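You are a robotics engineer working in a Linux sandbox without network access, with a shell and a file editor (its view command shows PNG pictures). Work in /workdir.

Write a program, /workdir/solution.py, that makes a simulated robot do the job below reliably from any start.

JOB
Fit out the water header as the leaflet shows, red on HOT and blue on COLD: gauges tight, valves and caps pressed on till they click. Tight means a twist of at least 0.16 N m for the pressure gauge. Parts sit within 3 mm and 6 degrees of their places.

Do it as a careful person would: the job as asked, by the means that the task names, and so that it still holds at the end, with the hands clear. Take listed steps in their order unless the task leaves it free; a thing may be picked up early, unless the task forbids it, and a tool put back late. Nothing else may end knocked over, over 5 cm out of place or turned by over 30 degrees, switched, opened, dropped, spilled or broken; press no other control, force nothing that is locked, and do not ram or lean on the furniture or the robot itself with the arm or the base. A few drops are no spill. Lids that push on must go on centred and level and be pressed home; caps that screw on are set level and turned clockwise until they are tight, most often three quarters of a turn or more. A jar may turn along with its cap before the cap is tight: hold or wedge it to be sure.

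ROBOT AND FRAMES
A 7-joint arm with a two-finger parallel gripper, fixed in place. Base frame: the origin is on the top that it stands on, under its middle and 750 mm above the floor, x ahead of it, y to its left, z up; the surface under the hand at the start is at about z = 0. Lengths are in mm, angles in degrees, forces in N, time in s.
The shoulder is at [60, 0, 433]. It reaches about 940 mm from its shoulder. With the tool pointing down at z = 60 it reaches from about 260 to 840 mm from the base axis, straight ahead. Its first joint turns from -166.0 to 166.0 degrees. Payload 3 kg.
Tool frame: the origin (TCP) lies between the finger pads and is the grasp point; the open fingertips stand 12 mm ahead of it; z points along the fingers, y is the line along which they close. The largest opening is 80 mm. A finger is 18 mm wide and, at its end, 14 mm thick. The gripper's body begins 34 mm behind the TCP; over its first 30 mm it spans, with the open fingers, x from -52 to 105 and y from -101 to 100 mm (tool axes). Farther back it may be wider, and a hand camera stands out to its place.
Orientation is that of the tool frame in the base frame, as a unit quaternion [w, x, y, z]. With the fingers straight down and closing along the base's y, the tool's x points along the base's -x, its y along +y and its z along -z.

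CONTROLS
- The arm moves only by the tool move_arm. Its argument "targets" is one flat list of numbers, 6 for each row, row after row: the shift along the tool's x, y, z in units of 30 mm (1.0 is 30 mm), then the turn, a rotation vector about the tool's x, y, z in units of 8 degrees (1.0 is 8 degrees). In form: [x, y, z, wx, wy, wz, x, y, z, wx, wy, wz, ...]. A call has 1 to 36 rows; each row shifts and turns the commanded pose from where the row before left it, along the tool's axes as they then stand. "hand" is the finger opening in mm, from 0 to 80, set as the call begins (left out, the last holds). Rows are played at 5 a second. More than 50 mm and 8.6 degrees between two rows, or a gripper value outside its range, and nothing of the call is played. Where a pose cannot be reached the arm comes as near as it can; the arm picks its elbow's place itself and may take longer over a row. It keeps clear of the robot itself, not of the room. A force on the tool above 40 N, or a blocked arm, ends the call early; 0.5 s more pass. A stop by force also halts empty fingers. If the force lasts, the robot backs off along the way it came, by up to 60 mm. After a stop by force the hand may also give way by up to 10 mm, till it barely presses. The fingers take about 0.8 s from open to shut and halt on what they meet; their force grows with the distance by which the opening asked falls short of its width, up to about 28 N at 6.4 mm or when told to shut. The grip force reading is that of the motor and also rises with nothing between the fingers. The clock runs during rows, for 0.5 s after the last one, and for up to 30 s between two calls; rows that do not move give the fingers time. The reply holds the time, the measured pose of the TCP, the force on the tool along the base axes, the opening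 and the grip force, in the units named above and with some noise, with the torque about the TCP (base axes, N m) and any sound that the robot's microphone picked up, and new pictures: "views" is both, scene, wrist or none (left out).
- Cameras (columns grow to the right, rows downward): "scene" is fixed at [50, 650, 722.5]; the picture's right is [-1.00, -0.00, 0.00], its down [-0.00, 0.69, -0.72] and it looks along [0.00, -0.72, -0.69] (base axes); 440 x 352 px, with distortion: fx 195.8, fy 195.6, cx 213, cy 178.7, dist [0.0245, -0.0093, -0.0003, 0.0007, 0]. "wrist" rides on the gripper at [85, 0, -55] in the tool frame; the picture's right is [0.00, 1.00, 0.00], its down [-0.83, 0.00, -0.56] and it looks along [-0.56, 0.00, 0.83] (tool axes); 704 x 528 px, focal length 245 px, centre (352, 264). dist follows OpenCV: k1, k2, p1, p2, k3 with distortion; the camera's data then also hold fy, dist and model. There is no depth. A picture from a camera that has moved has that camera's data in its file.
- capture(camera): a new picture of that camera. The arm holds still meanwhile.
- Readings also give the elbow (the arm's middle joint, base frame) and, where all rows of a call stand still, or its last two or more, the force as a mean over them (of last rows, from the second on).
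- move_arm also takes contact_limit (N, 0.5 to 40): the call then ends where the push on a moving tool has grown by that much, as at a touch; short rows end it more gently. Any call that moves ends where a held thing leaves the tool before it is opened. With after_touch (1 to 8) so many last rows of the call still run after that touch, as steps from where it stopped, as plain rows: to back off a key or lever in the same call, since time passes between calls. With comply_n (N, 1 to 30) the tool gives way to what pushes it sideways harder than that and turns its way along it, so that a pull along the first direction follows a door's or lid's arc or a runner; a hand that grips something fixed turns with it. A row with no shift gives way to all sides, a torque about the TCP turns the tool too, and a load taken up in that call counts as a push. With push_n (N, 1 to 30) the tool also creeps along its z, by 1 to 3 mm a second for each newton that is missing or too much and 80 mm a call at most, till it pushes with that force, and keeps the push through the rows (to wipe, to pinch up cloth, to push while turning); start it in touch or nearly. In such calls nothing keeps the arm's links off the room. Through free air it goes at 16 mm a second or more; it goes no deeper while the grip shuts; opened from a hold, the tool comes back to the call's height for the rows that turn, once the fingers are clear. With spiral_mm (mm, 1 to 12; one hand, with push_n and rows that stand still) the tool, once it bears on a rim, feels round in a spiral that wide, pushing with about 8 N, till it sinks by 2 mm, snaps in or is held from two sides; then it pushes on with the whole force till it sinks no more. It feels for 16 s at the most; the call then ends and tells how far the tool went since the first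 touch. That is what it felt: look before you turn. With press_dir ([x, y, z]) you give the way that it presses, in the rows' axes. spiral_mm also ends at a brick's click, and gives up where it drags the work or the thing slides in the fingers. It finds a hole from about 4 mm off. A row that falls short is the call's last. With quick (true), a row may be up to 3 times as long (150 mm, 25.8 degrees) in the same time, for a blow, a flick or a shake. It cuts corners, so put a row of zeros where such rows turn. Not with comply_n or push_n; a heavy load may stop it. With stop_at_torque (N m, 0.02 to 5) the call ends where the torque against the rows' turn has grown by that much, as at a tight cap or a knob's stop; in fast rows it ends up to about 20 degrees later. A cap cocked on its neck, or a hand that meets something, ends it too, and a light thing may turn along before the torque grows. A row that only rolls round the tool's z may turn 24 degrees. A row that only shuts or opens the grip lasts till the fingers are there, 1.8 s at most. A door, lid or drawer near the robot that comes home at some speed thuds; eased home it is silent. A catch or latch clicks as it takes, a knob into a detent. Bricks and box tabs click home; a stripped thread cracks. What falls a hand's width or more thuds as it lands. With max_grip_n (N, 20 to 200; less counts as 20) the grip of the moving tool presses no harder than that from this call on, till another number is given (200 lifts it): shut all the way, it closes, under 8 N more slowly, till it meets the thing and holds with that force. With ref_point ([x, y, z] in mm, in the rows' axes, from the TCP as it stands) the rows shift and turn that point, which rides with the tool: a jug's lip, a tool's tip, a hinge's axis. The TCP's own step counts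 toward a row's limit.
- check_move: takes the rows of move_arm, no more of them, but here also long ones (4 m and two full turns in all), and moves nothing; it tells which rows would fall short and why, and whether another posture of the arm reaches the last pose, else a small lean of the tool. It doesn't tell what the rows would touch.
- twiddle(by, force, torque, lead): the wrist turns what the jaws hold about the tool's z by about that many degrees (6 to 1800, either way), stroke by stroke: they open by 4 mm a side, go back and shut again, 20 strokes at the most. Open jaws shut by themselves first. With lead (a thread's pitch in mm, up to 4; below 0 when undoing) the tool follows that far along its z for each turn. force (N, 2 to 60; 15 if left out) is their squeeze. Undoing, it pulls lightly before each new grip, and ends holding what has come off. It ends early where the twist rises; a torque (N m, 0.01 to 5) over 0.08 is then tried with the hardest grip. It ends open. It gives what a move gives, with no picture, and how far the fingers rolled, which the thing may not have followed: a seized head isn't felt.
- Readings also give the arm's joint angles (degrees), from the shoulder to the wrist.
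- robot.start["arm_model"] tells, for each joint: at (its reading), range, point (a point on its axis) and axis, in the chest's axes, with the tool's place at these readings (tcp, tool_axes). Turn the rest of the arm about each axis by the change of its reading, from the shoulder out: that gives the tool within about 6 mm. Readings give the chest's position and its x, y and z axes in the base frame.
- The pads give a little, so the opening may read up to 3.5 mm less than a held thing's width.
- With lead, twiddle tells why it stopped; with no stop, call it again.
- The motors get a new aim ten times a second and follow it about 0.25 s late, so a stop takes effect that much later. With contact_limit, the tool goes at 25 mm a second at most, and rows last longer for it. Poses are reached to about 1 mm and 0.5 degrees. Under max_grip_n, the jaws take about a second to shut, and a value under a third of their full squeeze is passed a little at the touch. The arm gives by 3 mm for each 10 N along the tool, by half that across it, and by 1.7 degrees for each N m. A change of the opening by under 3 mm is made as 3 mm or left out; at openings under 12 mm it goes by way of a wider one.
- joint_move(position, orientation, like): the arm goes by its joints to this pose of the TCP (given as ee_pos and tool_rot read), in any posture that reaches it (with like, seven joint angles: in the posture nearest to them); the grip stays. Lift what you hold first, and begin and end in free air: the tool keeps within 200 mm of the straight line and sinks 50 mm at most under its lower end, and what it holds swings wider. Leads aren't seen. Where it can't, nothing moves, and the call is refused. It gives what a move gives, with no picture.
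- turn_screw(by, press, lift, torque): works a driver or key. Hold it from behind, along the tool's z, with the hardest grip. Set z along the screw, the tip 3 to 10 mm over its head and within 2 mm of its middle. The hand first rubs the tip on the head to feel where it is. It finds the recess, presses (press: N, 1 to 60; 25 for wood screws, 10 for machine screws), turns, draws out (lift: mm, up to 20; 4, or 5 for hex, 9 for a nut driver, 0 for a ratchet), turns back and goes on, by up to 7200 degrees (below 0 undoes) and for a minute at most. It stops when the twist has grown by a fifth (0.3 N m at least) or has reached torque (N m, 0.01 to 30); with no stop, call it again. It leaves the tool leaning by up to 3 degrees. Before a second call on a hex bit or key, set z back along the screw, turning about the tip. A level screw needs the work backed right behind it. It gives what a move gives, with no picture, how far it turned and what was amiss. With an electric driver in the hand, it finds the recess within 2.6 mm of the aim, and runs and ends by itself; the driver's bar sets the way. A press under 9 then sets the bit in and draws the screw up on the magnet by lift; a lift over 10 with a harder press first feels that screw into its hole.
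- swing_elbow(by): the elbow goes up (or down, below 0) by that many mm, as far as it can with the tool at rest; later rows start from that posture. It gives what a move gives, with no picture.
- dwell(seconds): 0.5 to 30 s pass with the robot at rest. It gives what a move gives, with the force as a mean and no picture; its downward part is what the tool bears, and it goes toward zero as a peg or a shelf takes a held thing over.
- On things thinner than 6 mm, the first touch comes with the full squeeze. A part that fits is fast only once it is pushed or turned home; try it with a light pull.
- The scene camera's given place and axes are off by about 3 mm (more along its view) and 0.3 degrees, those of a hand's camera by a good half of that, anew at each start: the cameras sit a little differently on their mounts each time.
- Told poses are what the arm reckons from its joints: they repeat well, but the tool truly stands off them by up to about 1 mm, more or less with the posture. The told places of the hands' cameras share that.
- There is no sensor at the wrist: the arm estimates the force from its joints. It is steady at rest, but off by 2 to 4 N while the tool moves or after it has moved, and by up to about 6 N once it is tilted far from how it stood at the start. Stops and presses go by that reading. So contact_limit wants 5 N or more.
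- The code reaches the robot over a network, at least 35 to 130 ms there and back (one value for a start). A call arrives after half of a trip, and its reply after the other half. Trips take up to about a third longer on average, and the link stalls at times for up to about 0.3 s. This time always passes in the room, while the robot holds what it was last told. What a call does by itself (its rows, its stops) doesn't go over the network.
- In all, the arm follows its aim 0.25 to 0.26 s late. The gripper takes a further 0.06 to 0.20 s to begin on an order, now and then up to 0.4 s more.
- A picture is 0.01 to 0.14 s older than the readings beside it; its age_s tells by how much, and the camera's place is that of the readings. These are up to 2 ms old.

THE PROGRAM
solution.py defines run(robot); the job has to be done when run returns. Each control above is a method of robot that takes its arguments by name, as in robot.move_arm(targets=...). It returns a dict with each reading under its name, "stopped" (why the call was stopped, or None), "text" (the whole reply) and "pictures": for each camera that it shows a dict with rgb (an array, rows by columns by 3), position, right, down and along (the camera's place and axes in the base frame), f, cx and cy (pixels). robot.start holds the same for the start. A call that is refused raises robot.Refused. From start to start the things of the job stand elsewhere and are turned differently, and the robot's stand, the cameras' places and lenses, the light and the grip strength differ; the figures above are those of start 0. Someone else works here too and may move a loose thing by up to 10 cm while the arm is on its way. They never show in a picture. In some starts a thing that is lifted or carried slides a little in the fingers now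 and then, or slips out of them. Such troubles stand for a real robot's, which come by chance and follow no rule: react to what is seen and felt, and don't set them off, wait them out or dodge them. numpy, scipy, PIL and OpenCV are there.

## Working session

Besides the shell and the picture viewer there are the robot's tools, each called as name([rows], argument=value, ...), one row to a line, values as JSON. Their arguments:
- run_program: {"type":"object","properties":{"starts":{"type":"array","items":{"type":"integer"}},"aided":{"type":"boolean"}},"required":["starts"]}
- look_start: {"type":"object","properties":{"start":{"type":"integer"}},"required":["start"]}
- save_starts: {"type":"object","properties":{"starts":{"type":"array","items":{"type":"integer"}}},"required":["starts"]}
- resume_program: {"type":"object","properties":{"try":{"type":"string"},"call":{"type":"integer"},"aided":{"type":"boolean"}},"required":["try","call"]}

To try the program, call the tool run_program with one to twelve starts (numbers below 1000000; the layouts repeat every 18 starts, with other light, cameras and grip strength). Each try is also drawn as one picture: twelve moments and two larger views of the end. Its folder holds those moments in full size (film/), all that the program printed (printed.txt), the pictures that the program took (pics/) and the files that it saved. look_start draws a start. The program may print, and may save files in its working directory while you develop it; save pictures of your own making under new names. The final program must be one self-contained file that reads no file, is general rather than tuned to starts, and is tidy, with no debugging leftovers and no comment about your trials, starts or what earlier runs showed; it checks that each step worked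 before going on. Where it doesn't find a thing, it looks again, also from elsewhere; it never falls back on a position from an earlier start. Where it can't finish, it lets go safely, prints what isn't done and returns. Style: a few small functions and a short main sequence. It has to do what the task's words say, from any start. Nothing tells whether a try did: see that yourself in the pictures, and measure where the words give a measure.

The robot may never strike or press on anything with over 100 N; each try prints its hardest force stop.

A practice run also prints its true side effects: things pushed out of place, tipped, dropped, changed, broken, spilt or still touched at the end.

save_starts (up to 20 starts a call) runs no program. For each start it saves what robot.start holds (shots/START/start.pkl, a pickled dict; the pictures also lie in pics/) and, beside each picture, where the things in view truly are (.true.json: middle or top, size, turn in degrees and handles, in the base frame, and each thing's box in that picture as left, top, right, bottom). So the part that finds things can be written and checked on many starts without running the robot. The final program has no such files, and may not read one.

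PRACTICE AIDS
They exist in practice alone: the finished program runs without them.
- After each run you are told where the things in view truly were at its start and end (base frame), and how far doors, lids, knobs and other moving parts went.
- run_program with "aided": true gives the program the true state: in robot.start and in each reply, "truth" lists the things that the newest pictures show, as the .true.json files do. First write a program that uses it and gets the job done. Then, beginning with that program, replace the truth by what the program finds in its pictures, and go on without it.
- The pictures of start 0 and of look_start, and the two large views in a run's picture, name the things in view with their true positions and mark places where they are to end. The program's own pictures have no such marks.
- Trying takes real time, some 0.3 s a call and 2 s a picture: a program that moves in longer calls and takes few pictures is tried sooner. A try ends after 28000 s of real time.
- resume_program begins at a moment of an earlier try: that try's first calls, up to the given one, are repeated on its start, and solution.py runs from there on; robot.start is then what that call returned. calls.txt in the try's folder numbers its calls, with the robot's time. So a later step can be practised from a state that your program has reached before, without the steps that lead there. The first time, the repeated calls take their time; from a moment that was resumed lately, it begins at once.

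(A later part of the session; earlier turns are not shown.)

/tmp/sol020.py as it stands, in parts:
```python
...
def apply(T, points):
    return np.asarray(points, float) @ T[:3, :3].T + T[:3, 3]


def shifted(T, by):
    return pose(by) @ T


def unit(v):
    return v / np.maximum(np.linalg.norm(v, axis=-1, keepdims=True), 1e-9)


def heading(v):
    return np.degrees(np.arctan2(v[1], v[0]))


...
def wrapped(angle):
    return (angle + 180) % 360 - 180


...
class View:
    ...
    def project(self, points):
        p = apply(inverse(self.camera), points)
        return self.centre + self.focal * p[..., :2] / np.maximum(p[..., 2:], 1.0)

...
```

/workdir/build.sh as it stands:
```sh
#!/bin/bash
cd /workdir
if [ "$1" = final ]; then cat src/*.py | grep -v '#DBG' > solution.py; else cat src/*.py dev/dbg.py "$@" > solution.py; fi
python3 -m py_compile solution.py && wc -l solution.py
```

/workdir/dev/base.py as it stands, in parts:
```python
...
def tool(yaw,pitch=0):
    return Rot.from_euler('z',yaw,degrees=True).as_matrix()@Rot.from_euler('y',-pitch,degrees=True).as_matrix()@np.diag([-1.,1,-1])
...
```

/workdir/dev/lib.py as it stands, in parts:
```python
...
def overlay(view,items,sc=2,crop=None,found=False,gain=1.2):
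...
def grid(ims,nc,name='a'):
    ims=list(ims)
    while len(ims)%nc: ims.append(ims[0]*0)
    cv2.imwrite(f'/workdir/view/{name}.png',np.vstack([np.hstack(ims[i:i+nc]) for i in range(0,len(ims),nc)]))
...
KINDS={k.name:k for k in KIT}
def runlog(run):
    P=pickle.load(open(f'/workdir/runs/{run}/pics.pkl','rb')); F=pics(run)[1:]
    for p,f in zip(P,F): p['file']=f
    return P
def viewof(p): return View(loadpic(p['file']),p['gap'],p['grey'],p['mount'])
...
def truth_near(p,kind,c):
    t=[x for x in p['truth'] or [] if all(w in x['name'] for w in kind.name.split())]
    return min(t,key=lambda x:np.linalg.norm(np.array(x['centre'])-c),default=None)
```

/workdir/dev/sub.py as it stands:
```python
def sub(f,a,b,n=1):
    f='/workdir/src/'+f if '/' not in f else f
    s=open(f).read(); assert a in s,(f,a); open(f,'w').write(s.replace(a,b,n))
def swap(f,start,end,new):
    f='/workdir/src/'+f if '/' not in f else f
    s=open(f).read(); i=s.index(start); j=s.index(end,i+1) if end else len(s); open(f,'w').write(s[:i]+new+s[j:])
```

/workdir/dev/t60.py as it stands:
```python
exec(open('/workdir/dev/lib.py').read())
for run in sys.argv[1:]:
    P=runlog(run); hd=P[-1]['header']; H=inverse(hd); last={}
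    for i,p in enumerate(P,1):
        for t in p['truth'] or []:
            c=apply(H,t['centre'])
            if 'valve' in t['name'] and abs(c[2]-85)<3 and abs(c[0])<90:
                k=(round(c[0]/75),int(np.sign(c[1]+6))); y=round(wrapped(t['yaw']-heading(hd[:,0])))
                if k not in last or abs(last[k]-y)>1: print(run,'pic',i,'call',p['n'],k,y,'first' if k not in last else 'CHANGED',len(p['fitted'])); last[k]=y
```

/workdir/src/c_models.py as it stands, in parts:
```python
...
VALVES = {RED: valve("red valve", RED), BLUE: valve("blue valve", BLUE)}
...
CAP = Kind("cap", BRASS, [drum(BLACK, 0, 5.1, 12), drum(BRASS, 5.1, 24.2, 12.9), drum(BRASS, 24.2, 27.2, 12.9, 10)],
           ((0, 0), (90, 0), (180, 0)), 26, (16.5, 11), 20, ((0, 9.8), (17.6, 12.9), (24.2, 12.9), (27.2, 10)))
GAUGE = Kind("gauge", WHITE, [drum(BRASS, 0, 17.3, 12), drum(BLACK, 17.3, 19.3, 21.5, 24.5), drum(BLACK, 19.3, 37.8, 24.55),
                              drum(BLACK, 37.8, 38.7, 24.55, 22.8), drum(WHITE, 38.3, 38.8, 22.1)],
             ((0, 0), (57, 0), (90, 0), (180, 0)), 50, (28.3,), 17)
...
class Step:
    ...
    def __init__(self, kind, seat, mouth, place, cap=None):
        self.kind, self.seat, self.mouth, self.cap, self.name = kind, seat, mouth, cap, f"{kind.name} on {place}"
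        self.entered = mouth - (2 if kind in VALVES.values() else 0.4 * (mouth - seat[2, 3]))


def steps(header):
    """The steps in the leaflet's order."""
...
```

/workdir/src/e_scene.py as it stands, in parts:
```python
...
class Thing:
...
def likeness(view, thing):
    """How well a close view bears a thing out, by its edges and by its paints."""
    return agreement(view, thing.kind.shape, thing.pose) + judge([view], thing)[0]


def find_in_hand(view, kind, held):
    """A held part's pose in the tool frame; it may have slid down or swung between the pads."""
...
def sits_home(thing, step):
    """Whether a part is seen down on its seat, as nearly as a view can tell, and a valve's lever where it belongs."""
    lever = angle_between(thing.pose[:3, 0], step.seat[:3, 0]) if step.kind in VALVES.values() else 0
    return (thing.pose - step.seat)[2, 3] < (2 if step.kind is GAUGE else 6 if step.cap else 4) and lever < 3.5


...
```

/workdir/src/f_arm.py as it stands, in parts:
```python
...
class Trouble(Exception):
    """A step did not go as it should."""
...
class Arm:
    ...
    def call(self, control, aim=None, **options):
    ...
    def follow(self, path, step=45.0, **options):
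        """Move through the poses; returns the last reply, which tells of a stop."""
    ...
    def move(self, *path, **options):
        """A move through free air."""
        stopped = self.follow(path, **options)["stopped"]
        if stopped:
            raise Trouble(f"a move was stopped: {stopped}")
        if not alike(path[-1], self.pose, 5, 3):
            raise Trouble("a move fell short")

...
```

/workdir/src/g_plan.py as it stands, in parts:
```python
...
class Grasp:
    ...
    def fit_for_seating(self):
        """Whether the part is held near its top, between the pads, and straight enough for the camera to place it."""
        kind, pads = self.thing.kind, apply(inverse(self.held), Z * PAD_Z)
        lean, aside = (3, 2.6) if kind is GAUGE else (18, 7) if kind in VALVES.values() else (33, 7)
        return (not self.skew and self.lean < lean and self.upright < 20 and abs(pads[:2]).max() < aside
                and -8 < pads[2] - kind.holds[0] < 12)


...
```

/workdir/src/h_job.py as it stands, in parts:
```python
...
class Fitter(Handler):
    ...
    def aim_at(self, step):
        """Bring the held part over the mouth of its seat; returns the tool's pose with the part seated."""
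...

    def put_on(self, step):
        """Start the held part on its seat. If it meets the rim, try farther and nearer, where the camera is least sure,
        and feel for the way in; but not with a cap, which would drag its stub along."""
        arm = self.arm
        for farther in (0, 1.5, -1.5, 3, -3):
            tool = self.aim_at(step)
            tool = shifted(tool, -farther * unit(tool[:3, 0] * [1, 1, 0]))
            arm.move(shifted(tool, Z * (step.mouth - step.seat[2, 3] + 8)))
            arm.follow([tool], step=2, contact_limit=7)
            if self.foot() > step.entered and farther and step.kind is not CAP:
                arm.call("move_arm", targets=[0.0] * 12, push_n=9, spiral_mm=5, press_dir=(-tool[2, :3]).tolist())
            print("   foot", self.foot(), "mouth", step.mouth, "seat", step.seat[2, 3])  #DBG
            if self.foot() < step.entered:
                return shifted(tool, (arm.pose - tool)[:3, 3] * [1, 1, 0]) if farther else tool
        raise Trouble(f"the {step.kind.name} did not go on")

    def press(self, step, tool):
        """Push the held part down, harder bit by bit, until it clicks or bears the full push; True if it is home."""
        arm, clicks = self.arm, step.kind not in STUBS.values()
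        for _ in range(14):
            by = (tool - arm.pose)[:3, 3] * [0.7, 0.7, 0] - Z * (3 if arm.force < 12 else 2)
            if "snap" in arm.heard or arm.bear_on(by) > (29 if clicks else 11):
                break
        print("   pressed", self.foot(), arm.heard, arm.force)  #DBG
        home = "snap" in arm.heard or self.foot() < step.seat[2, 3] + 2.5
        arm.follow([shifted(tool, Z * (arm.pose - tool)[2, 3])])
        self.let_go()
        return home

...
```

```bash
cd /workdir; awk '/^ #(54[4-9]|55[0-9]|56[0-8]) /{p=1} p{print} /^ #568 /{exit}' runs/032_start3/log.txt | cut -c1-175; echo; awk '/^ #(464) /{p=1} p{print} /^ #496 /{exit}' runs/032_start0/log.txt | cut -c1-175
```

```text
 #544 move_arm {} t 958.9 p [ 75.2  45.8 215.1] F [-1.0, 0.1, 0.1] gap 14.9 j [ 68  28   1 110 -10  67 -14]  
 #545 move_arm {} t 959.9 p [ 75.   46.2 201.6] F [0.1, -0.1, 0.4] gap 14.9 j [ 68  30   1 110 -10  65 -13]  
 #546 picture 76
   SLID red stub [-2.23 -0.09  1.52] [0.03 1.5  0.9 ] 1.28 1.28
   site [ 0.14  0.16 -0.38]
 #547 move_arm {} t 961.4 p [ 75.2  44.6 195.2] F [-0.3, 0.4, 0.0] gap 14.9 j [ 68  30   1 112 -10  63 -14]  
 #548 move_arm {'contact_limit': 7} t 963.6 p [ 75.3  44.6 185.6] F [-0.4, -0.1, 1.1] gap 14.9 j [ 68  31   1 112 -10  62 -14] stopped in row 8: the force on the tool changed 
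   foot 111.65132773318733 mouth 113.5 seat 94.5
 #549 move_arm {} t 964.8 p [ 74.8  45.  209.4] F [0.3, 0.0, -0.1] gap 14.9 j [ 67  28   2 112 -10  64 -14]  
 #550 move_arm {} t 966.2 p [ 74.8  44.  217.4] F [0.1, -0.2, -0.2] gap 14.9 j [ 67  27   2 112 -10  65 -15]  
 #551 move_arm {} t 967.1 p [ 74.8  44.4 203. ] F [-0.6, 0.0, -0.2] gap 14.9 j [ 67  29   2 112 -10  64 -14]  
 #552 picture 77
   SLID red stub [-1.24  0.    0.62] [-0.04  0.77 -0.04] 1.31 1.33
   site [-0.16  0.06 -0.14]
 #553 move_arm {} t 968.6 p [ 74.9  45.7 196.3] F [-0.6, -0.3, -0.3] gap 14.9 j [ 67  29   2 112 -10  62 -14]  
 #554 move_arm {'contact_limit': 7} t 970.9 p [ 74.9  45.8 185.8] F [-0.6, -0.1, 0.7] gap 14.9 j [ 67  30   2 112 -10  61 -14] stopped in row 8: the force on the tool changed 
 #555 move_arm {'push_n': 9, 'spiral_mm': 5, 'press_dir': [-0.4107373134304889, -0.0012012075867271627, 0.9117529360831459]} t 988.0 p [ 78.5  41.4 185.3] F [0.2, 1.8, 7.7] ga
   foot 110.24296088883055 mouth 113.5 seat 94.5
 #556 move_arm {} t 989.1 p [ 77.2  39.9 206.3] F [-0.8, 0.5, 0.1] gap 14.9 j [ 65  28   3 113 -11  62 -14]  
 #557 move_arm {} t 990.5 p [ 75.3  42.7 218.5] F [-0.8, 0.4, -0.2] gap 14.9 j [ 65  26   3 113 -11  64 -14]  
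 #558 move_arm {} t 991.5 p [ 75.   42.9 204.4] F [-1.1, 1.1, 0.0] gap 14.9 j [ 65  28   3 113 -11  62 -14]  
 #559 picture 78
   SLID red stub [-2.72  0.07  1.42] [-0.05  0.83 -0.31] 1.24 1.24
   site [ 0.22 -0.02 -0.47]
 #560 move_arm {} t 992.9 p [ 75.6  39.8 198.7] F [-0.5, 0.7, -0.2] gap 14.9 j [ 65  28   3 114 -11  61 -14]  
 #561 move_arm {'contact_limit': 7} t 995.5 p [ 75.5  40.3 184.6] F [-0.6, 0.3, 0.3] gap 14.9 j [ 65  30   4 114 -11  60 -13] stopped in row 10: the force on the tool changed 
 #562 move_arm {'push_n': 9, 'spiral_mm': 5, 'press_dir': [-0.39747225342439924, 0.0017836870670362688, 0.917612459711712]} t 1008.8 p [ 78.5  38.8 166.7] F [-0.5, -0.3, 1.0] 
   foot 89.28517240092256 mouth 113.5 seat 94.5
 #563 move_arm {} t 1010.0 p [ 78.5  39.3 166.6] F [-1.0, -2.0, 7.8] gap 14.9 j [ 63  32   4 112 -11  59 -14]  
 #564 move_arm {} t 1011.1 p [ 78.7  39.4 166.5] F [-2.1, -2.7, 14.7] gap 14.9 j [ 63  32   4 112 -11  59 -14]  
   pressed 89.09467121200218  14.7
 #565 move_arm {} t 1012.1 p [ 77.3  38.6 167. ] F [-4.1, -1.0, 0.5] gap 14.9 j [ 64  32   4 114 -12  58 -13]  
 #566 move_arm {'hand': 34.0} t 1013.5 p [ 77.3  38.6 167. ] F [0.0, -0.1, -0.6] gap 34.0 j [ 64  32   4 114 -12  58 -13]  
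 #567 move_arm {} t 1015.1 p [ 78.4  38.7 211.7] F [-0.6, 0.2, -0.7] gap 34.0 j [ 64  26   5 114 -12  62 -14]  
 #568 picture 79

 #464 move_arm {} t 855.3 p [ -0.8  45.8 214.7] F [0.5, 0.7, -1.6] gap 14.8 j [ 26  14   0 134 -10  58 -10]  
 #465 move_arm {} t 856.2 p [ -0.9  46.2 200.7] F [-0.2, -0.7, -0.7] gap 14.8 j [ 26  16   0 134 -10  56 -10]  
 #466 picture 66
   held red stub [ 0.4   0.05 -0.25] [-0.02  0.42 -0.54] 1.42 1.42
   site [-0.33  0.04 -0.37]
 #467 move_arm {} t 857.6 p [ -1.1  46.3 192.7] F [-0.3, 0.0, -0.5] gap 14.8 j [ 26  17   0 134 -10  54  -9]  
 #468 move_arm {'contact_limit': 7} t 859.5 p [ -0.7  46.8 185.7] F [0.9, 1.3, 1.7] gap 14.8 j [ 26  18   0 134 -10  53  -9] stopped in row 7: the force on the tool changed by
   foot 114.47398926991703 mouth 113.5 seat 94.5
 #469 move_arm {} t 861.4 p [ -0.1  46.5 209.6] F [-0.8, 0.9, -2.6] gap 14.8 j [ 26  15   0 134 -10  56  -9]  
 #470 move_arm {} t 862.7 p [  1.   46.  214.8] F [-0.1, 0.7, -2.2] gap 14.8 j [ 26  14   0 134 -10  57 -10]  
 #471 move_arm {} t 863.7 p [  1.1  46.1 200.7] F [-0.8, 0.4, -0.9] gap 14.8 j [ 26  16   0 134 -10  55 -10]  
 #472 picture 67
   held red stub [ 0.27 -0.   -0.19] [ 0.01 -0.09  0.17] 1.38 1.38
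   site [-0.26  0.17 -0.28]
 #473 move_arm {} t 865.1 p [  1.3  48.  192.1] F [-1.5, 1.2, -0.3] gap 14.8 j [ 25  17   0 133 -10  54 -10]  
 #474 move_arm {'contact_limit': 7} t 866.9 p [  1.   48.5 185.4] F [-1.0, 1.5, 0.9] gap 14.8 j [ 25  18   0 133 -10  54 -10] stopped in row 6: the force on the tool changed b
 #475 move_arm {'push_n': 9, 'spiral_mm': 5, 'press_dir': [-0.4353700122534299, 0.013402124243985201, 0.900151840244853]} t 883.9 p [  2.1  42.8 184.8] F [3.1, 0.0, 7.1] gap 1
   foot 113.85615358509067 mouth 113.5 seat 94.5
 #476 move_arm {} t 885.0 p [  0.5  42.  205.8] F [-1.3, 0.9, -2.3] gap 15.0 j [ 25  15   1 134 -10  56 -10]  
 #477 move_arm {} t 886.4 p [  0.   46.3 214.3] F [-1.0, 0.9, -2.5] gap 15.0 j [ 25  14   1 134 -10  57  -9]  
 #478 move_arm {} t 887.4 p [  0.3  46.4 200.6] F [0.7, 0.7, -0.8] gap 15.0 j [ 25  16   1 134 -10  55  -9]  
 #479 picture 68
   held red stub [ 0.59 -0.01 -0.45] [0.01 1.98 0.48] 1.39 1.39
   site [-0.24  0.12 -0.04]
 #480 move_arm {} t 888.8 p [ -0.   45.1 192. ] F [0.5, 0.4, -0.3] gap 15.0 j [ 24  16   1 136 -10  52 -10]  
 #481 move_arm {'contact_limit': 7} t 890.6 p [  0.6  46.4 185. ] F [0.6, 0.7, 1.0] gap 15.0 j [ 24  17   1 135 -10  51 -10] stopped in row 6: the force on the tool changed by
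 #482 move_arm {'push_n': 9, 'spiral_mm': 5, 'press_dir': [-0.40416528770267746, 0.009708570159931542, 0.9146344427593237]} t 907.8 p [  4.9  42.4 184.2] F [3.1, 3.2, 7.1] gap
   foot 113.81143594105576 mouth 113.5 seat 94.5
 #483 move_arm {} t 908.8 p [  4.4  40.7 205.9] F [1.4, 1.4, -2.0] gap 15.0 j [ 24  14   1 136 -10  53 -11]  
 #484 move_arm {} t 910.2 p [ -0.   46.9 213.9] F [0.8, -0.4, -1.6] gap 15.0 j [ 24  13   2 135 -10  54 -10]  
 #485 move_arm {} t 911.1 p [  0.7  46.6 200.1] F [0.1, 0.6, -0.8] gap 15.0 j [ 24  15   2 135 -10  53 -10]  
 #486 picture 69
   held red stub [-0.95 -0.08 -0.37] [ 0.02 -0.76  0.58] 1.62 1.62
   site [-0.34 -0.06 -0.3 ]
 #487 move_arm {} t 912.6 p [ -0.2  48.4 191.7] F [-0.2, -0.1, -1.0] gap 15.0 j [ 24  17   2 134 -10  53 -10]  
 #488 move_arm {'contact_limit': 7} t 914.5 p [  0.   49.1 184.2] F [-0.4, 0.3, -0.3] gap 15.0 j [ 24  18   2 134 -11  52 -10] stopped in row 7: the force on the tool changed 
 #489 move_arm {'push_n': 9, 'spiral_mm': 5, 'press_dir': [-0.4163882122095014, 0.005213486595116099, 0.9091719728909886]} t 927.7 p [ -0.4  45.  164.8] F [-0.4, 1.6, -0.1] ga
   foot 94.43232927212648 mouth 113.5 seat 94.5
 #490 move_arm {} t 928.9 p [ -0.3  45.5 164.6] F [-2.5, 0.4, 7.9] gap 15.0 j [ 24  20   2 134 -11  50 -10]  
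 #491 move_arm {} t 930.0 p [  0.   46.1 164.6] F [-2.7, 1.1, 15.7] gap 15.0 j [ 24  21   2 134 -11  50 -10]  
   pressed 94.23994864922877  15.7
 #492 move_arm {} t 931.0 p [ -0.4  45.5 164.9] F [0.4, 1.1, -0.4] gap 15.0 j [ 24  20   2 134 -11  49  -9]  
 #493 move_arm {'hand': 34.0} t 932.1 p [ -0.4  45.5 164.8] F [0.6, 1.1, -1.2] gap 34.0 j [ 24  20   2 134 -11  49  -9]  
 #494 move_arm {} t 933.7 p [ -0.7  45.  209. ] F [0.5, 1.1, -2.2] gap 34.0 j [ 23  14   2 135 -10  55 -10]  
 #495 picture 70
   on seat 0.82 0.56 0.69
   seen red stub on HOT outlet 2 [ 0.13 -0.44  0.32] [-0.27  0.16  5.99]
take red stub on HOT outlet 3 [-227.32 -125.83   45.  ] 0 [ 69. 366. -45.   0.   0.  18.   0.] 12.0 False
 #496 move_arm {} t 935.9 p [ -0.5  44.8 215.1] F [1.6, 0.5, -1.2] gap 34.0 j [ 23  13   2 135 -10  56 -11]  
```

```bash
cd /workdir; cat > dev/t61.py <<'E'
exec(open('/workdir/dev/lib.py').read())
import builtins
def print(*a,**k): pass
P_=builtins.print
ims=[]
for run in sys.argv[1:]:
    P=runlog(run); L=open(f'/workdir/runs/{run}/log.txt').read().split('\n')
    for n,(a,b) in enumerate(zip(L,L[1:])):
        if 'picture' in a and 'stub' in b and ('held' in b or 'SLID' in b):
            i=int(a.split()[-1]); p=P[i-1]; v=viewof(p); kind=KINDS[p['held'][0]]
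            before=v.tool@p['held'][1]; held=find_in_hand(v,kind,p['held'][1]); th=Thing(kind,v.tool@held); tr=truth_near(p,kind,th.centre)
            R=v.tool[:3,:3]; fw=unit(-R[:,0]*[1,1,0]); M=np.array([fw,np.cross(Z,fw),Z])
            lean=lambda T: round(np.degrees(np.arcsin(T[:3,2]@fw)),1)
            foot=[l for l in L[n:n+8] if l.startswith('   foot')]
            if p['held'][2][2] or (foot and float(foot[0].split()[1])>100):
                P_(run[4:],i,'pitch',round(p['held'][2][2]),'lean before',lean(before),'after',lean(th.pose),'true',tr['tilt'],'err',(M@(tr['centre']-th.centre)).round(1),'err before',(M@(tr['centre']-apply(before,Z*40))).round(1),round(likeness(v,th),2),foot[0][8:13] if foot else '')
                if p['held'][2][2]==-30:
                    c=v.project(th.centre); x,y=int(c[0]),int(c[1])
                    ims.append(cv2.resize(overlay(v,[(kind.shape,th.pose)],4,(x-50,y-60,x+50,y+80),gain=1.5),(400,560)))
grid(ims[:8],4)
E
OMP_NUM_THREADS=1 python3 dev/t61.py 032_start0 032_start3 032_start4 032_start6 026_start5 027_start12 027_start15 027_start16 030_start2 030_start8
```

```text
start0 62 pitch -15 lean before -0.1 after -0.5 true 1 err [ 0.   0.8 -1.2] err before [-0.   1.2 -0.7] 1.65 94.89
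start0 65 pitch -30 lean before -0.2 after 2.7 true 1 err [ 3.3  0.7 -1.6] err before [ 0.5  1.1 -0.4] 1.52 
start0 66 pitch -30 lean before -0.0 after 0.4 true 4 err [ 3.1  0.3 -1.7] err before [ 2.6  0.4 -1.3] 1.42 114.4
start0 67 pitch -30 lean before -0.3 after -0.4 true 5 err [ 3.4  0.1 -2.2] err before [ 3.3  0.  -1.9] 1.38 113.8
start0 68 pitch -30 lean before -0.2 after 1.8 true 3 err [ 4.   0.2 -1.9] err before [ 2.8  0.1 -1.1] 1.39 113.8
start0 69 pitch -30 lean before -0.3 after -1.1 true 3 err [ 1.4  0.6 -0.9] err before [ 2.7  0.5 -1. ] 1.62 94.43
start0 72 pitch -45 lean before -0.0 after -0.4 true 1 err [ 0.  -0.7 -1.1] err before [-0.1 -0.6 -0.6] 1.63 
start0 77 pitch -15 lean before -0.0 after -0.6 true 1 err [ 0.9  0.7 -0.9] err before [ 1.4  1.1 -0.5] 1.68 95.57
start3 69 pitch -15 lean before 0.0 after -0.6 true 1 err [ 0.3  0.2 -0.9] err before [ 0.1  0.3 -0.5] 1.61 95.31
start3 72 pitch -15 lean before -0.1 after -0.6 true 1 err [ 0.4  0.2 -1.2] err before [-0.1  0.  -1. ] 1.62 95.14
start3 75 pitch -30 lean before -0.1 after 2.4 true 1 err [ 2.4  0.1 -1.9] err before [-0.3  0.3 -0.9] 1.35 
start3 76 pitch -30 lean before -0.1 after 1.4 true 3 err [2.3 0.5 1.3] err before [ 2.9  0.3 -1. ] 1.32 111.6
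start3 77 pitch -30 lean before 0.2 after 1.0 true 5 err [ 1.8 -0.2  1.6] err before [ 2.3 -0.2  0.5] 1.37 110.2
start3 78 pitch -30 lean before -0.1 after 0.7 true 6 err [-0.4  0.2  4.8] err before [1.1 0.4 2.4] 1.28 89.28
start5 73 pitch -15 lean before 0.0 after -0.5 true 1 err [ 0.3  0.2 -0.8] err before [ 0.6  0.2 -0.6] 1.71 95.54
start5 76 pitch -15 lean before -0.0 after -0.5 true 1 err [ 1.   0.2 -0.7] err before [ 0.7  0.4 -0.5] 1.73 94.93
start12 73 pitch -15 lean before -0.2 after -1.4 true 2 err [ 1.1 -0.5 -1. ] err before [ 0.6 -0.3 -1.1] 1.71 95.67
start15 75 pitch -15 lean before -0.2 after -1.1 true 1 err [ 1.5 -0.4 -1.9] err before [ 1.9 -0.2 -1.6] 1.72 95.16
start16 70 pitch -15 lean before 0.1 after -0.3 true 1 err [ 1.4  0.2 -0.6] err before [ 2.1  0.4 -0.2] 1.65 94.56
start16 73 pitch -15 lean before -0.1 after -0.4 true 1 err [ 0.8 -0.2 -1.3] err before [ 1.4  0.1 -0.7] 1.74 94.88
start16 76 pitch -15 lean before 0.3 after 0.9 true 0 err [ 1.2  0.6 -0.7] err before [ 0.2  0.8 -0.1] 1.72 94.81
start8 15 pitch -15 lean before 0.1 after -0.8 true 1 err [ 1.1  0.5 -0.4] err before [ 2.   0.5 -0.2] 1.73 
start8 82 pitch -15 lean before -0.1 after -0.5 true 1 err [ 1.1  0.5 -0.5] err before [ 0.7  0.3 -0. ] 1.73 94.77
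```

View /workdir/view/a.png

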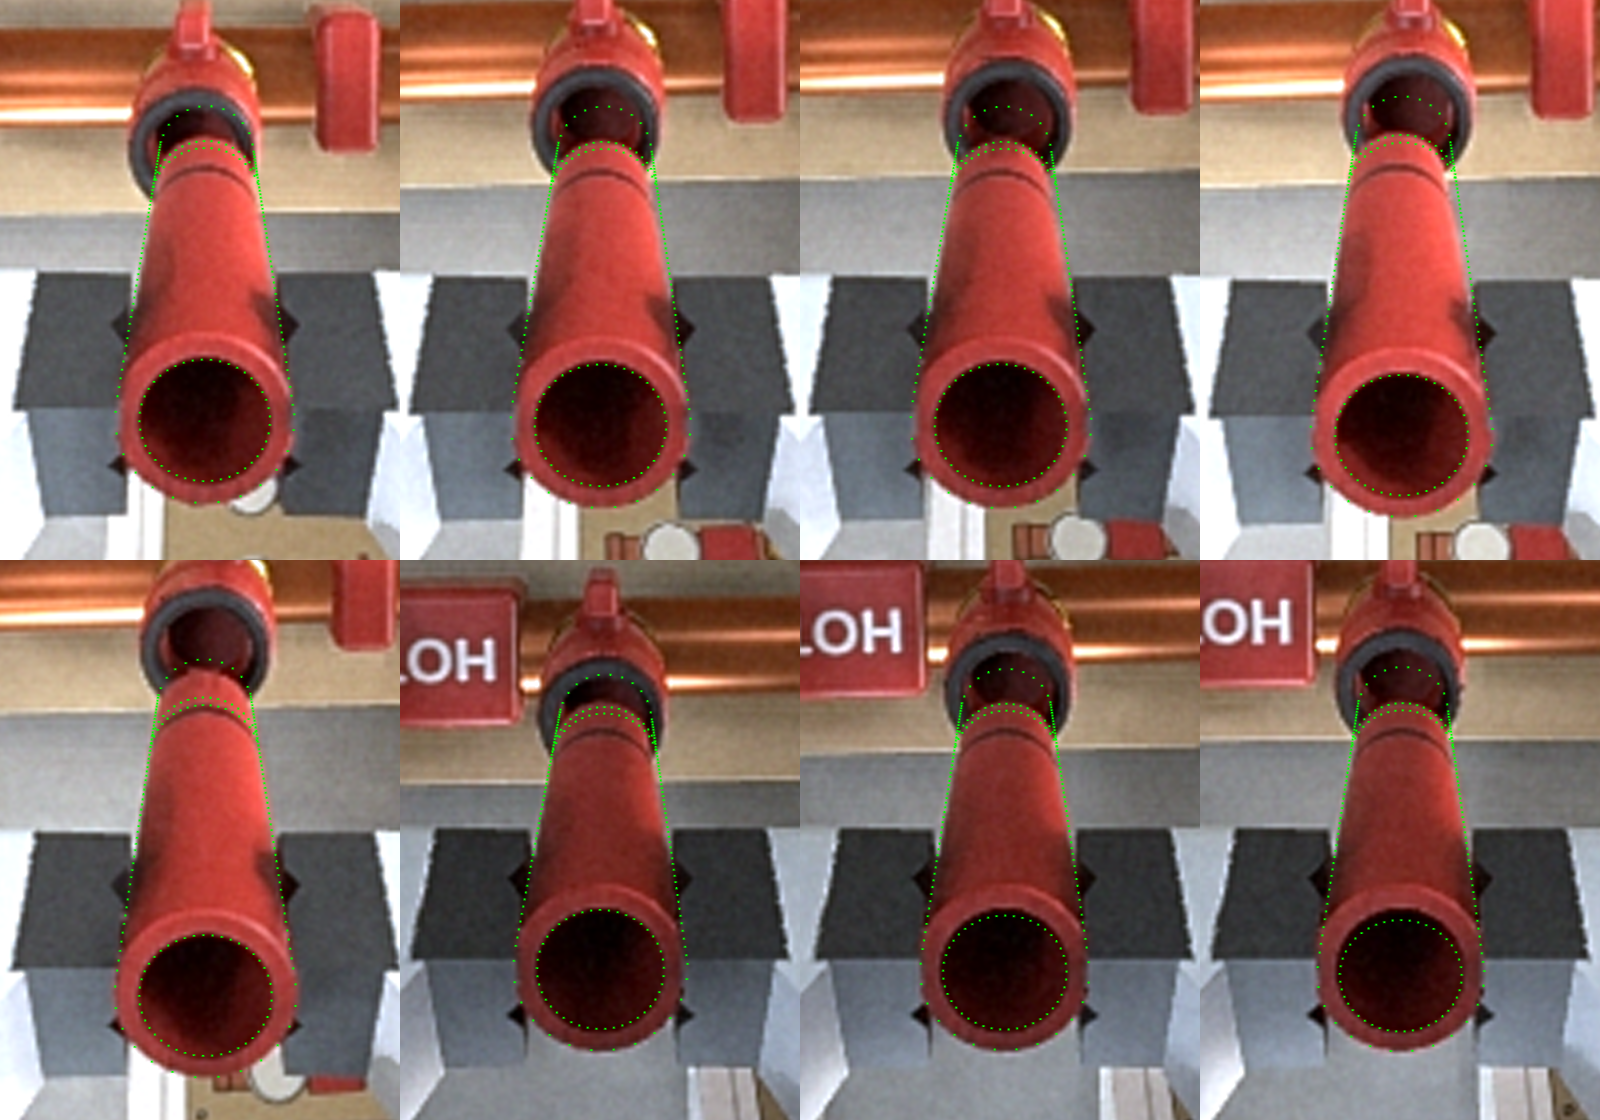

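```bash
cd /workdir; grep -B26 -A22 "NOT HOME" runs/032_start3/log.txt | cut -c1-175; OMP_NUM_THREADS=1 python3 dev/t60.py 026_start5 027_start12 027_start15 027_start16 030_start2 030_start8 030_start4| grep CHANGED
```

```text
 #454 move_arm {} t 841.3 p [ 75.5 -42.6 133.1] F [-0.2, 0.0, 0.4] gap 23.1 j [ 59  22   2 145  -3  13 -26]  
 #455 move_arm {'contact_limit': 7} t 843.4 p [ 75.  -42.4 123.2] F [0.3, -0.2, -0.4] gap 23.1 j [ 60  24   2 144  -3  12 -26] stopped in row 8: the force on the tool changed 
   foot 70.64267645950825 mouth 72.5 seat 56.5
 #456 move_arm {} t 844.5 p [ 75.5 -42.1 147.4] F [0.8, -0.6, -0.8] gap 23.1 j [ 59  20   2 145  -3  15 -26]  
 #457 move_arm {} t 845.9 p [ 74.9 -42.3 154.6] F [0.0, -0.6, -1.1] gap 23.1 j [ 59  18   2 145  -3  16 -26]  
 #458 move_arm {} t 846.9 p [ 75.3 -41.5 141.4] F [-0.5, -0.7, -0.9] gap 23.1 j [ 59  21   2 145  -3  15 -26]  
 #459 picture 64
   held blue valve [0.01 0.02 0.01] [-0.    0.74  0.3 ] 1.52 1.52
   site [-0.06 -0.07 -0.17]
 #460 move_arm {} t 848.7 p [ 74.9 -40.3 133.1] F [-0.3, -0.9, -0.5] gap 23.1 j [ 58  22   3 144  -3  13 -27]  
 #461 move_arm {'contact_limit': 7} t 850.4 p [ 75.1 -40.2 126.1] F [0.0, -1.0, -0.7] gap 23.1 j [ 58  24   3 144  -3  12 -26] stopped in row 6: the force on the tool changed 
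 #462 move_arm {'push_n': 9, 'spiral_mm': 5, 'press_dir': [0.013802564094249662, 0.0006234399273817588, 0.9999045457177816]} t 853.8 p [ 75.1 -41.1 115.1] F [-0.8, -1.3, 0.0] 
   foot 62.53124410938771 mouth 72.5 seat 56.5
 #463 move_arm {} t 855.0 p [ 75.1 -41.  115. ] F [-2.0, -3.3, 8.1] gap 23.1 j [ 58  26   2 144  -4  11 -26]  
 #464 move_arm {} t 856.1 p [ 75.1 -41.  114.5] F [-3.3, -5.3, 13.8] gap 23.1 j [ 58  26   2 143  -4  11 -26]  
 #465 move_arm {} t 857.3 p [ 75.  -40.9 114. ] F [-4.0, -6.0, 17.2] gap 23.1 j [ 59  26   2 143  -4  11 -26]  
 #466 move_arm {} t 858.5 p [ 75.2 -40.7 113.6] F [-4.5, -6.9, 20.6] gap 23.1 j [ 58  26   2 143  -4  11 -26]  
 #467 move_arm {} t 859.7 p [ 75.2 -40.5 113.4] F [-5.8, -6.5, 25.1] gap 23.1 j [ 58  26   2 143  -4  10 -26]  
 #468 move_arm {} t 860.9 p [ 75.2 -40.4 113.1] F [-4.7, -5.8, 29.1] gap 23.1 j [ 58  26   2 144  -4  10 -26]  
   pressed 60.53139254859548  29.1
 #469 move_arm {} t 861.9 p [ 74.9 -40.8 113.6] F [-1.0, 1.6, -0.6] gap 23.1 j [ 59  26   2 144  -4   9 -26]  
 #470 move_arm {'hand': 43.0} t 863.1 p [ 74.7 -41.2 113.1] F [-1.3, -0.4, -0.5] gap 43.2 j [ 59  26   2 144  -4  10 -25]  
 #471 move_arm {} t 864.7 p [ 74.2 -41.3 158.2] F [-0.8, -0.2, -0.9] gap 43.2 j [ 58  18   3 146  -4  16 -26]  
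 #472 picture 65
   on seat 0.9 0.9 0.57
   seen blue valve on COLD outlet 3 [ 0.46 -0.13  5.13] [ 0.15 -0.28  0.14]
NOT HOME blue valve on COLD outlet 3 False
 #473 move_arm {} t 866.5 p [ 74.4 -41.8 163.2] F [-0.4, -0.6, -0.7] gap 43.2 j [ 58  17   3 146  -4  17 -26]  
 #474 picture 66
   on seat 0.9 0.9 0.53
 #475 move_arm {} t 867.8 p [ 74.4 -41.8 163.2] F [-0.8, -0.5, -0.7] gap 43.2 j [ 59  17   2 146  -4  18 -25]  
 #476 move_arm {'contact_limit': 8} t 870.8 p [ 74.9 -42.  114.3] F [-0.8, 0.2, -0.5] gap 43.2 j [ 60  26   1 144  -6  11 -23]  
 #477 move_arm {'hand': 0.0} t 872.0 p [ 75.  -42.  114.3] F [-0.5, 0.2, -0.5] gap 23.1 j [ 60  26   1 144  -6  11 -23]  
 #478 move_arm {} t 873.0 p [ 75.3 -42.2 114.5] F [1.4, -2.4, 2.7] gap 23.1 j [ 59  26   2 144  -5  11 -24]  
 #479 move_arm {} t 874.2 p [ 75.3 -42.  114.5] F [0.9, -3.7, 7.9] gap 23.1 j [ 59  26   2 143  -5  11 -24]  
 #480 move_arm {} t 875.4 p [ 75.4 -40.9 113.4] F [-0.7, -3.7, 14.4] gap 23.1 j [ 58  26   2 143  -5  11 -24]  
 #481 move_arm {} t 876.5 p [ 75.4 -40.7 112.9] F [-1.2, -2.6, 16.5] gap 23.1 j [ 58  26   2 143  -5  11 -24]  
 #482 move_arm {} t 877.7 p [ 75.  -41.  109.2] F [1.1, -1.6, 13.5] gap 23.1 j [ 59  27   2 143  -6  10 -24]  {'heard': 'snap'}
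   pressed 56.27831109721059 snap 13.5
 #483 move_arm {} t 878.7 p [ 75.1 -41.1 109.2] F [1.8, 2.8, 0.2] gap 23.1 j [ 58  27   2 143  -5  10 -24]  
 #484 move_arm {'hand': 43.0} t 879.7 p [ 74.8 -41.4 110.1] F [-0.9, 0.0, 0.1] gap 43.2 j [ 59  26   2 143  -6  10 -24]  
 #485 move_arm {} t 881.1 p [ 74.3 -41.6 154.7] F [-0.3, -0.6, -0.3] gap 43.2 j [ 57  18   4 146  -5  16 -24]  
 #486 picture 67
   on seat 0.88 0.9 0.6
   seen blue valve on COLD outlet 3 [ 0.57 -0.19  0.83] [ 0.18 -1.06 -0.35]
take red stub on HOT outlet 1 [-184.48 -125.95   45.15] 0 [ 69. 473. -15.   0.   0.  18.   0.] 3.2 True
 #487 move_arm {} t 884.1 p [ 74.2 -41.3 167.1] F [0.1, -0.1, -0.4] gap 43.2 j [ 57  16   4 146  -4  18 -25]  
 #488 move_arm {'hand': 34.0} t 885.1 p [ 74.1 -41.3 167. ] F [0.0, -0.2, -0.3] gap 34.3 j [ 57  16   4 146  -4  18 -25]  
 #489 joint_move {} t 886.8 p [-185.3 -125.1  143. ] F [0.9, 0.3, -0.1] gap 34.3 j [ 69  12  26 159 -22  27   3]  
027_start15 pic 50 call 357 (-1, -1) 0 CHANGED 5
```

```bash
cd /workdir; cat > dev/t62.py <<'E'
exec(open('/workdir/dev/lib.py').read())
import re
for run in sys.argv[1:]:
    P=runlog(run); L=open(f'/workdir/runs/{run}/log.txt').read().split('\n'); out=[]; hl=None
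    for n,(a,b,c) in enumerate(zip(L,L[1:],L[2:])):
        if 'picture' in a and 'valve' in b and 'site' in c:
            p=P[int(a.split()[-1])-1]; v=viewof(p); kind=KINDS[p['held'][0]]; T=v.tool@p['held'][1]; tr=truth_near(p,kind,T[:3,3]+Z*28)
            fitroll=float(re.findall(r'\[(.*?)\]',b)[1].split()[2])
            hl=(round(wrapped(tr['yaw']-90-heading(T[:,0]))) if tr else None,round(-fitroll,1))
        if 'picture' in a and 'on seat' in b and 'valve' in c:
            p=P[int(a.split()[-1])-1]; st=steps(p['header'])[len(p['fitted'])]; tr=truth_near(p,st.kind,st.seat[:3,3]+Z*28)
            ok=np.linalg.norm(tr['centre']-st.seat[:3,3])<40
            out.append((hl,round(float(re.findall(r'\[(.*?)\]',c)[1].split()[2]),1),round(wrapped(tr['yaw']-heading(p['header'][:,0]))) if ok else None))
    print(run,out)
E
OMP_NUM_THREADS=1 python3 dev/t62.py 032_start0 032_start3 032_start4 032_start6 026_start5 027_start12 027_start15 027_start16 030_start2 030_start8 030_start4
```

```text
032_start0 [((1, 0.5), 3.5, 3), ((0, -0.3), 0.1, 1), ((-1, -0.4), -1.4, -1), ((0, 0.1), 1.8, 3), ((-1, -0.9), -1.0, -1), ((-1, -0.6), -0.2, 0)]
032_start3 [((-1, -0.7), -0.4, 0), ((-1, -1.3), -0.0, 1), ((0, -0.2), -0.7, 0), ((-1, -1.0), 0.0, 0), ((-1, -1.3), -0.1, 0), ((0, -0.3), 0.1, None), ((0, -0.3), -0.3, None)]
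032_start4 [((0, -1.1), -0.1, 0), ((1, 0.2), -1.3, -2), ((0, -0.9), -0.6, 0), ((0, -0.2), -1.4, 0), ((0, -0.7), 2.3, 1), ((1, -0.4), 1.1, None)]
032_start6 [((1, 0.9), -0.2, 0), ((-1, -0.6), -0.5, 0), ((0, -1.0), -0.3, 0), ((0, 0.1), -0.4, 0), ((0, 0.0), -0.4, None), ((0, -0.2), 0.2, 1)]
026_start5 [((0, -1.4), 0.4, 1), ((0, 0.3), -1.4, 0), ((0, -0.8), 0.1, 1), ((0, -0.8), -1.2, 0), ((0, -0.1), 0.1, 1), ((0, -0.5), 0.2, 1)]
027_start12 [((-1, -0.8), -0.3, 0), ((-1, 0.1), -1.1, 0), ((-1, -1.4), -0.4, 0), ((0, -0.1), -0.8, 0), ((0, -0.4), -0.1, None), ((-1, 0.2), -0.7, -1)]
027_start15 [((0, -0.4), -0.9, 0), ((0, -1.0), 0.1, 1), ((0, -0.4), -0.3, 0), ((0, 0.8), 5.9, 7), ((0, 0.8), -0.4, 0), ((0, -0.6), 0.6, 0), ((-1, -0.9), -0.4, 0)]
027_start16 [((0, -0.1), -1.0, 0), ((0, 0.4), -1.5, -1), ((0, 0.2), -0.9, 0), ((0, -0.4), -0.7, 0), ((0, 0.1), 0.5, 1), ((-1, -0.4), -0.8, 0)]
030_start2 [((0, 0.5), -0.3, -1), ((0, 0.1), 0.8, 0), ((0, 0.0), 0.6, 0), ((0, 0.3), -0.0, 0), ((0, 0.6), -0.3, None), ((0, 0.7), -0.1, 0)]
030_start8 [((0, 0.2), -0.7, 0), ((0, -1.0), -0.0, 1), ((0, -0.5), -0.2, 0), ((20, 0.2), -0.7, None), ((0, -0.1), 0.4, 1), ((-1, -0.5), 0.2, 1)]
030_start4 [((0, -1.7), 1.0, 2), ((0, 0.0), 0.2, 0), ((0, -1.4), -0.0, 1), ((-75, -0.6), -0.5, None), ((0, 1.0), -0.4, -1), ((1, 0.6), -0.4, 0)]
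```

```bash
cd /workdir; cat > /tmp/e5.py <<'E'
exec(open('/workdir/dev/sub.py').read())
swap('h_job.py','    def put_on(self, step):','    def press(self','''    def put_on(self, step):
        """Start the held part on its seat. If it meets the rim, look again, and try farther and nearer, where
        the camera is least sure. Feel round only on the header itself, since a valve or a stub would give way."""
        arm = self.arm
        for attempt, farther in enumerate((0, 0, 1.5, -1.5, 3, -3)):
            tool = self.aim_at(step)
            tried = shifted(tool, -farther * unit(tool[:3, 0] * [1, 1, 0]))
            arm.move(shifted(tried, Z * (step.mouth - step.seat[2, 3] + 8)))
            arm.follow([tried], step=2, contact_limit=7)
            if self.foot() > step.entered and attempt and step.kind in (GAUGE, *VALVES.values()):
                arm.call("move_arm", targets=[0.0] * 12, push_n=9, spiral_mm=5, press_dir=(-tool[2, :3]).tolist())
            print("   foot", self.foot(), "mouth", step.mouth, "seat", step.seat[2, 3])  #DBG
            if self.foot() < step.entered:
                return tool
        raise Trouble(f"the {step.kind.name} did not go on")

''')
sub('c_models.py','mouth - (2 if kind','mouth - (1.2 if kind')
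sub('e_scene.py','lever < 3.5','lever < 3')
sub('g_plan.py','(18, 7) if kind in VALVES.values() else (33, 7)','(33, 7) if kind is CAP else (19, 7)')
E
python3 /tmp/e5.py; ./build.sh
```

```text
1707 solution.py
```

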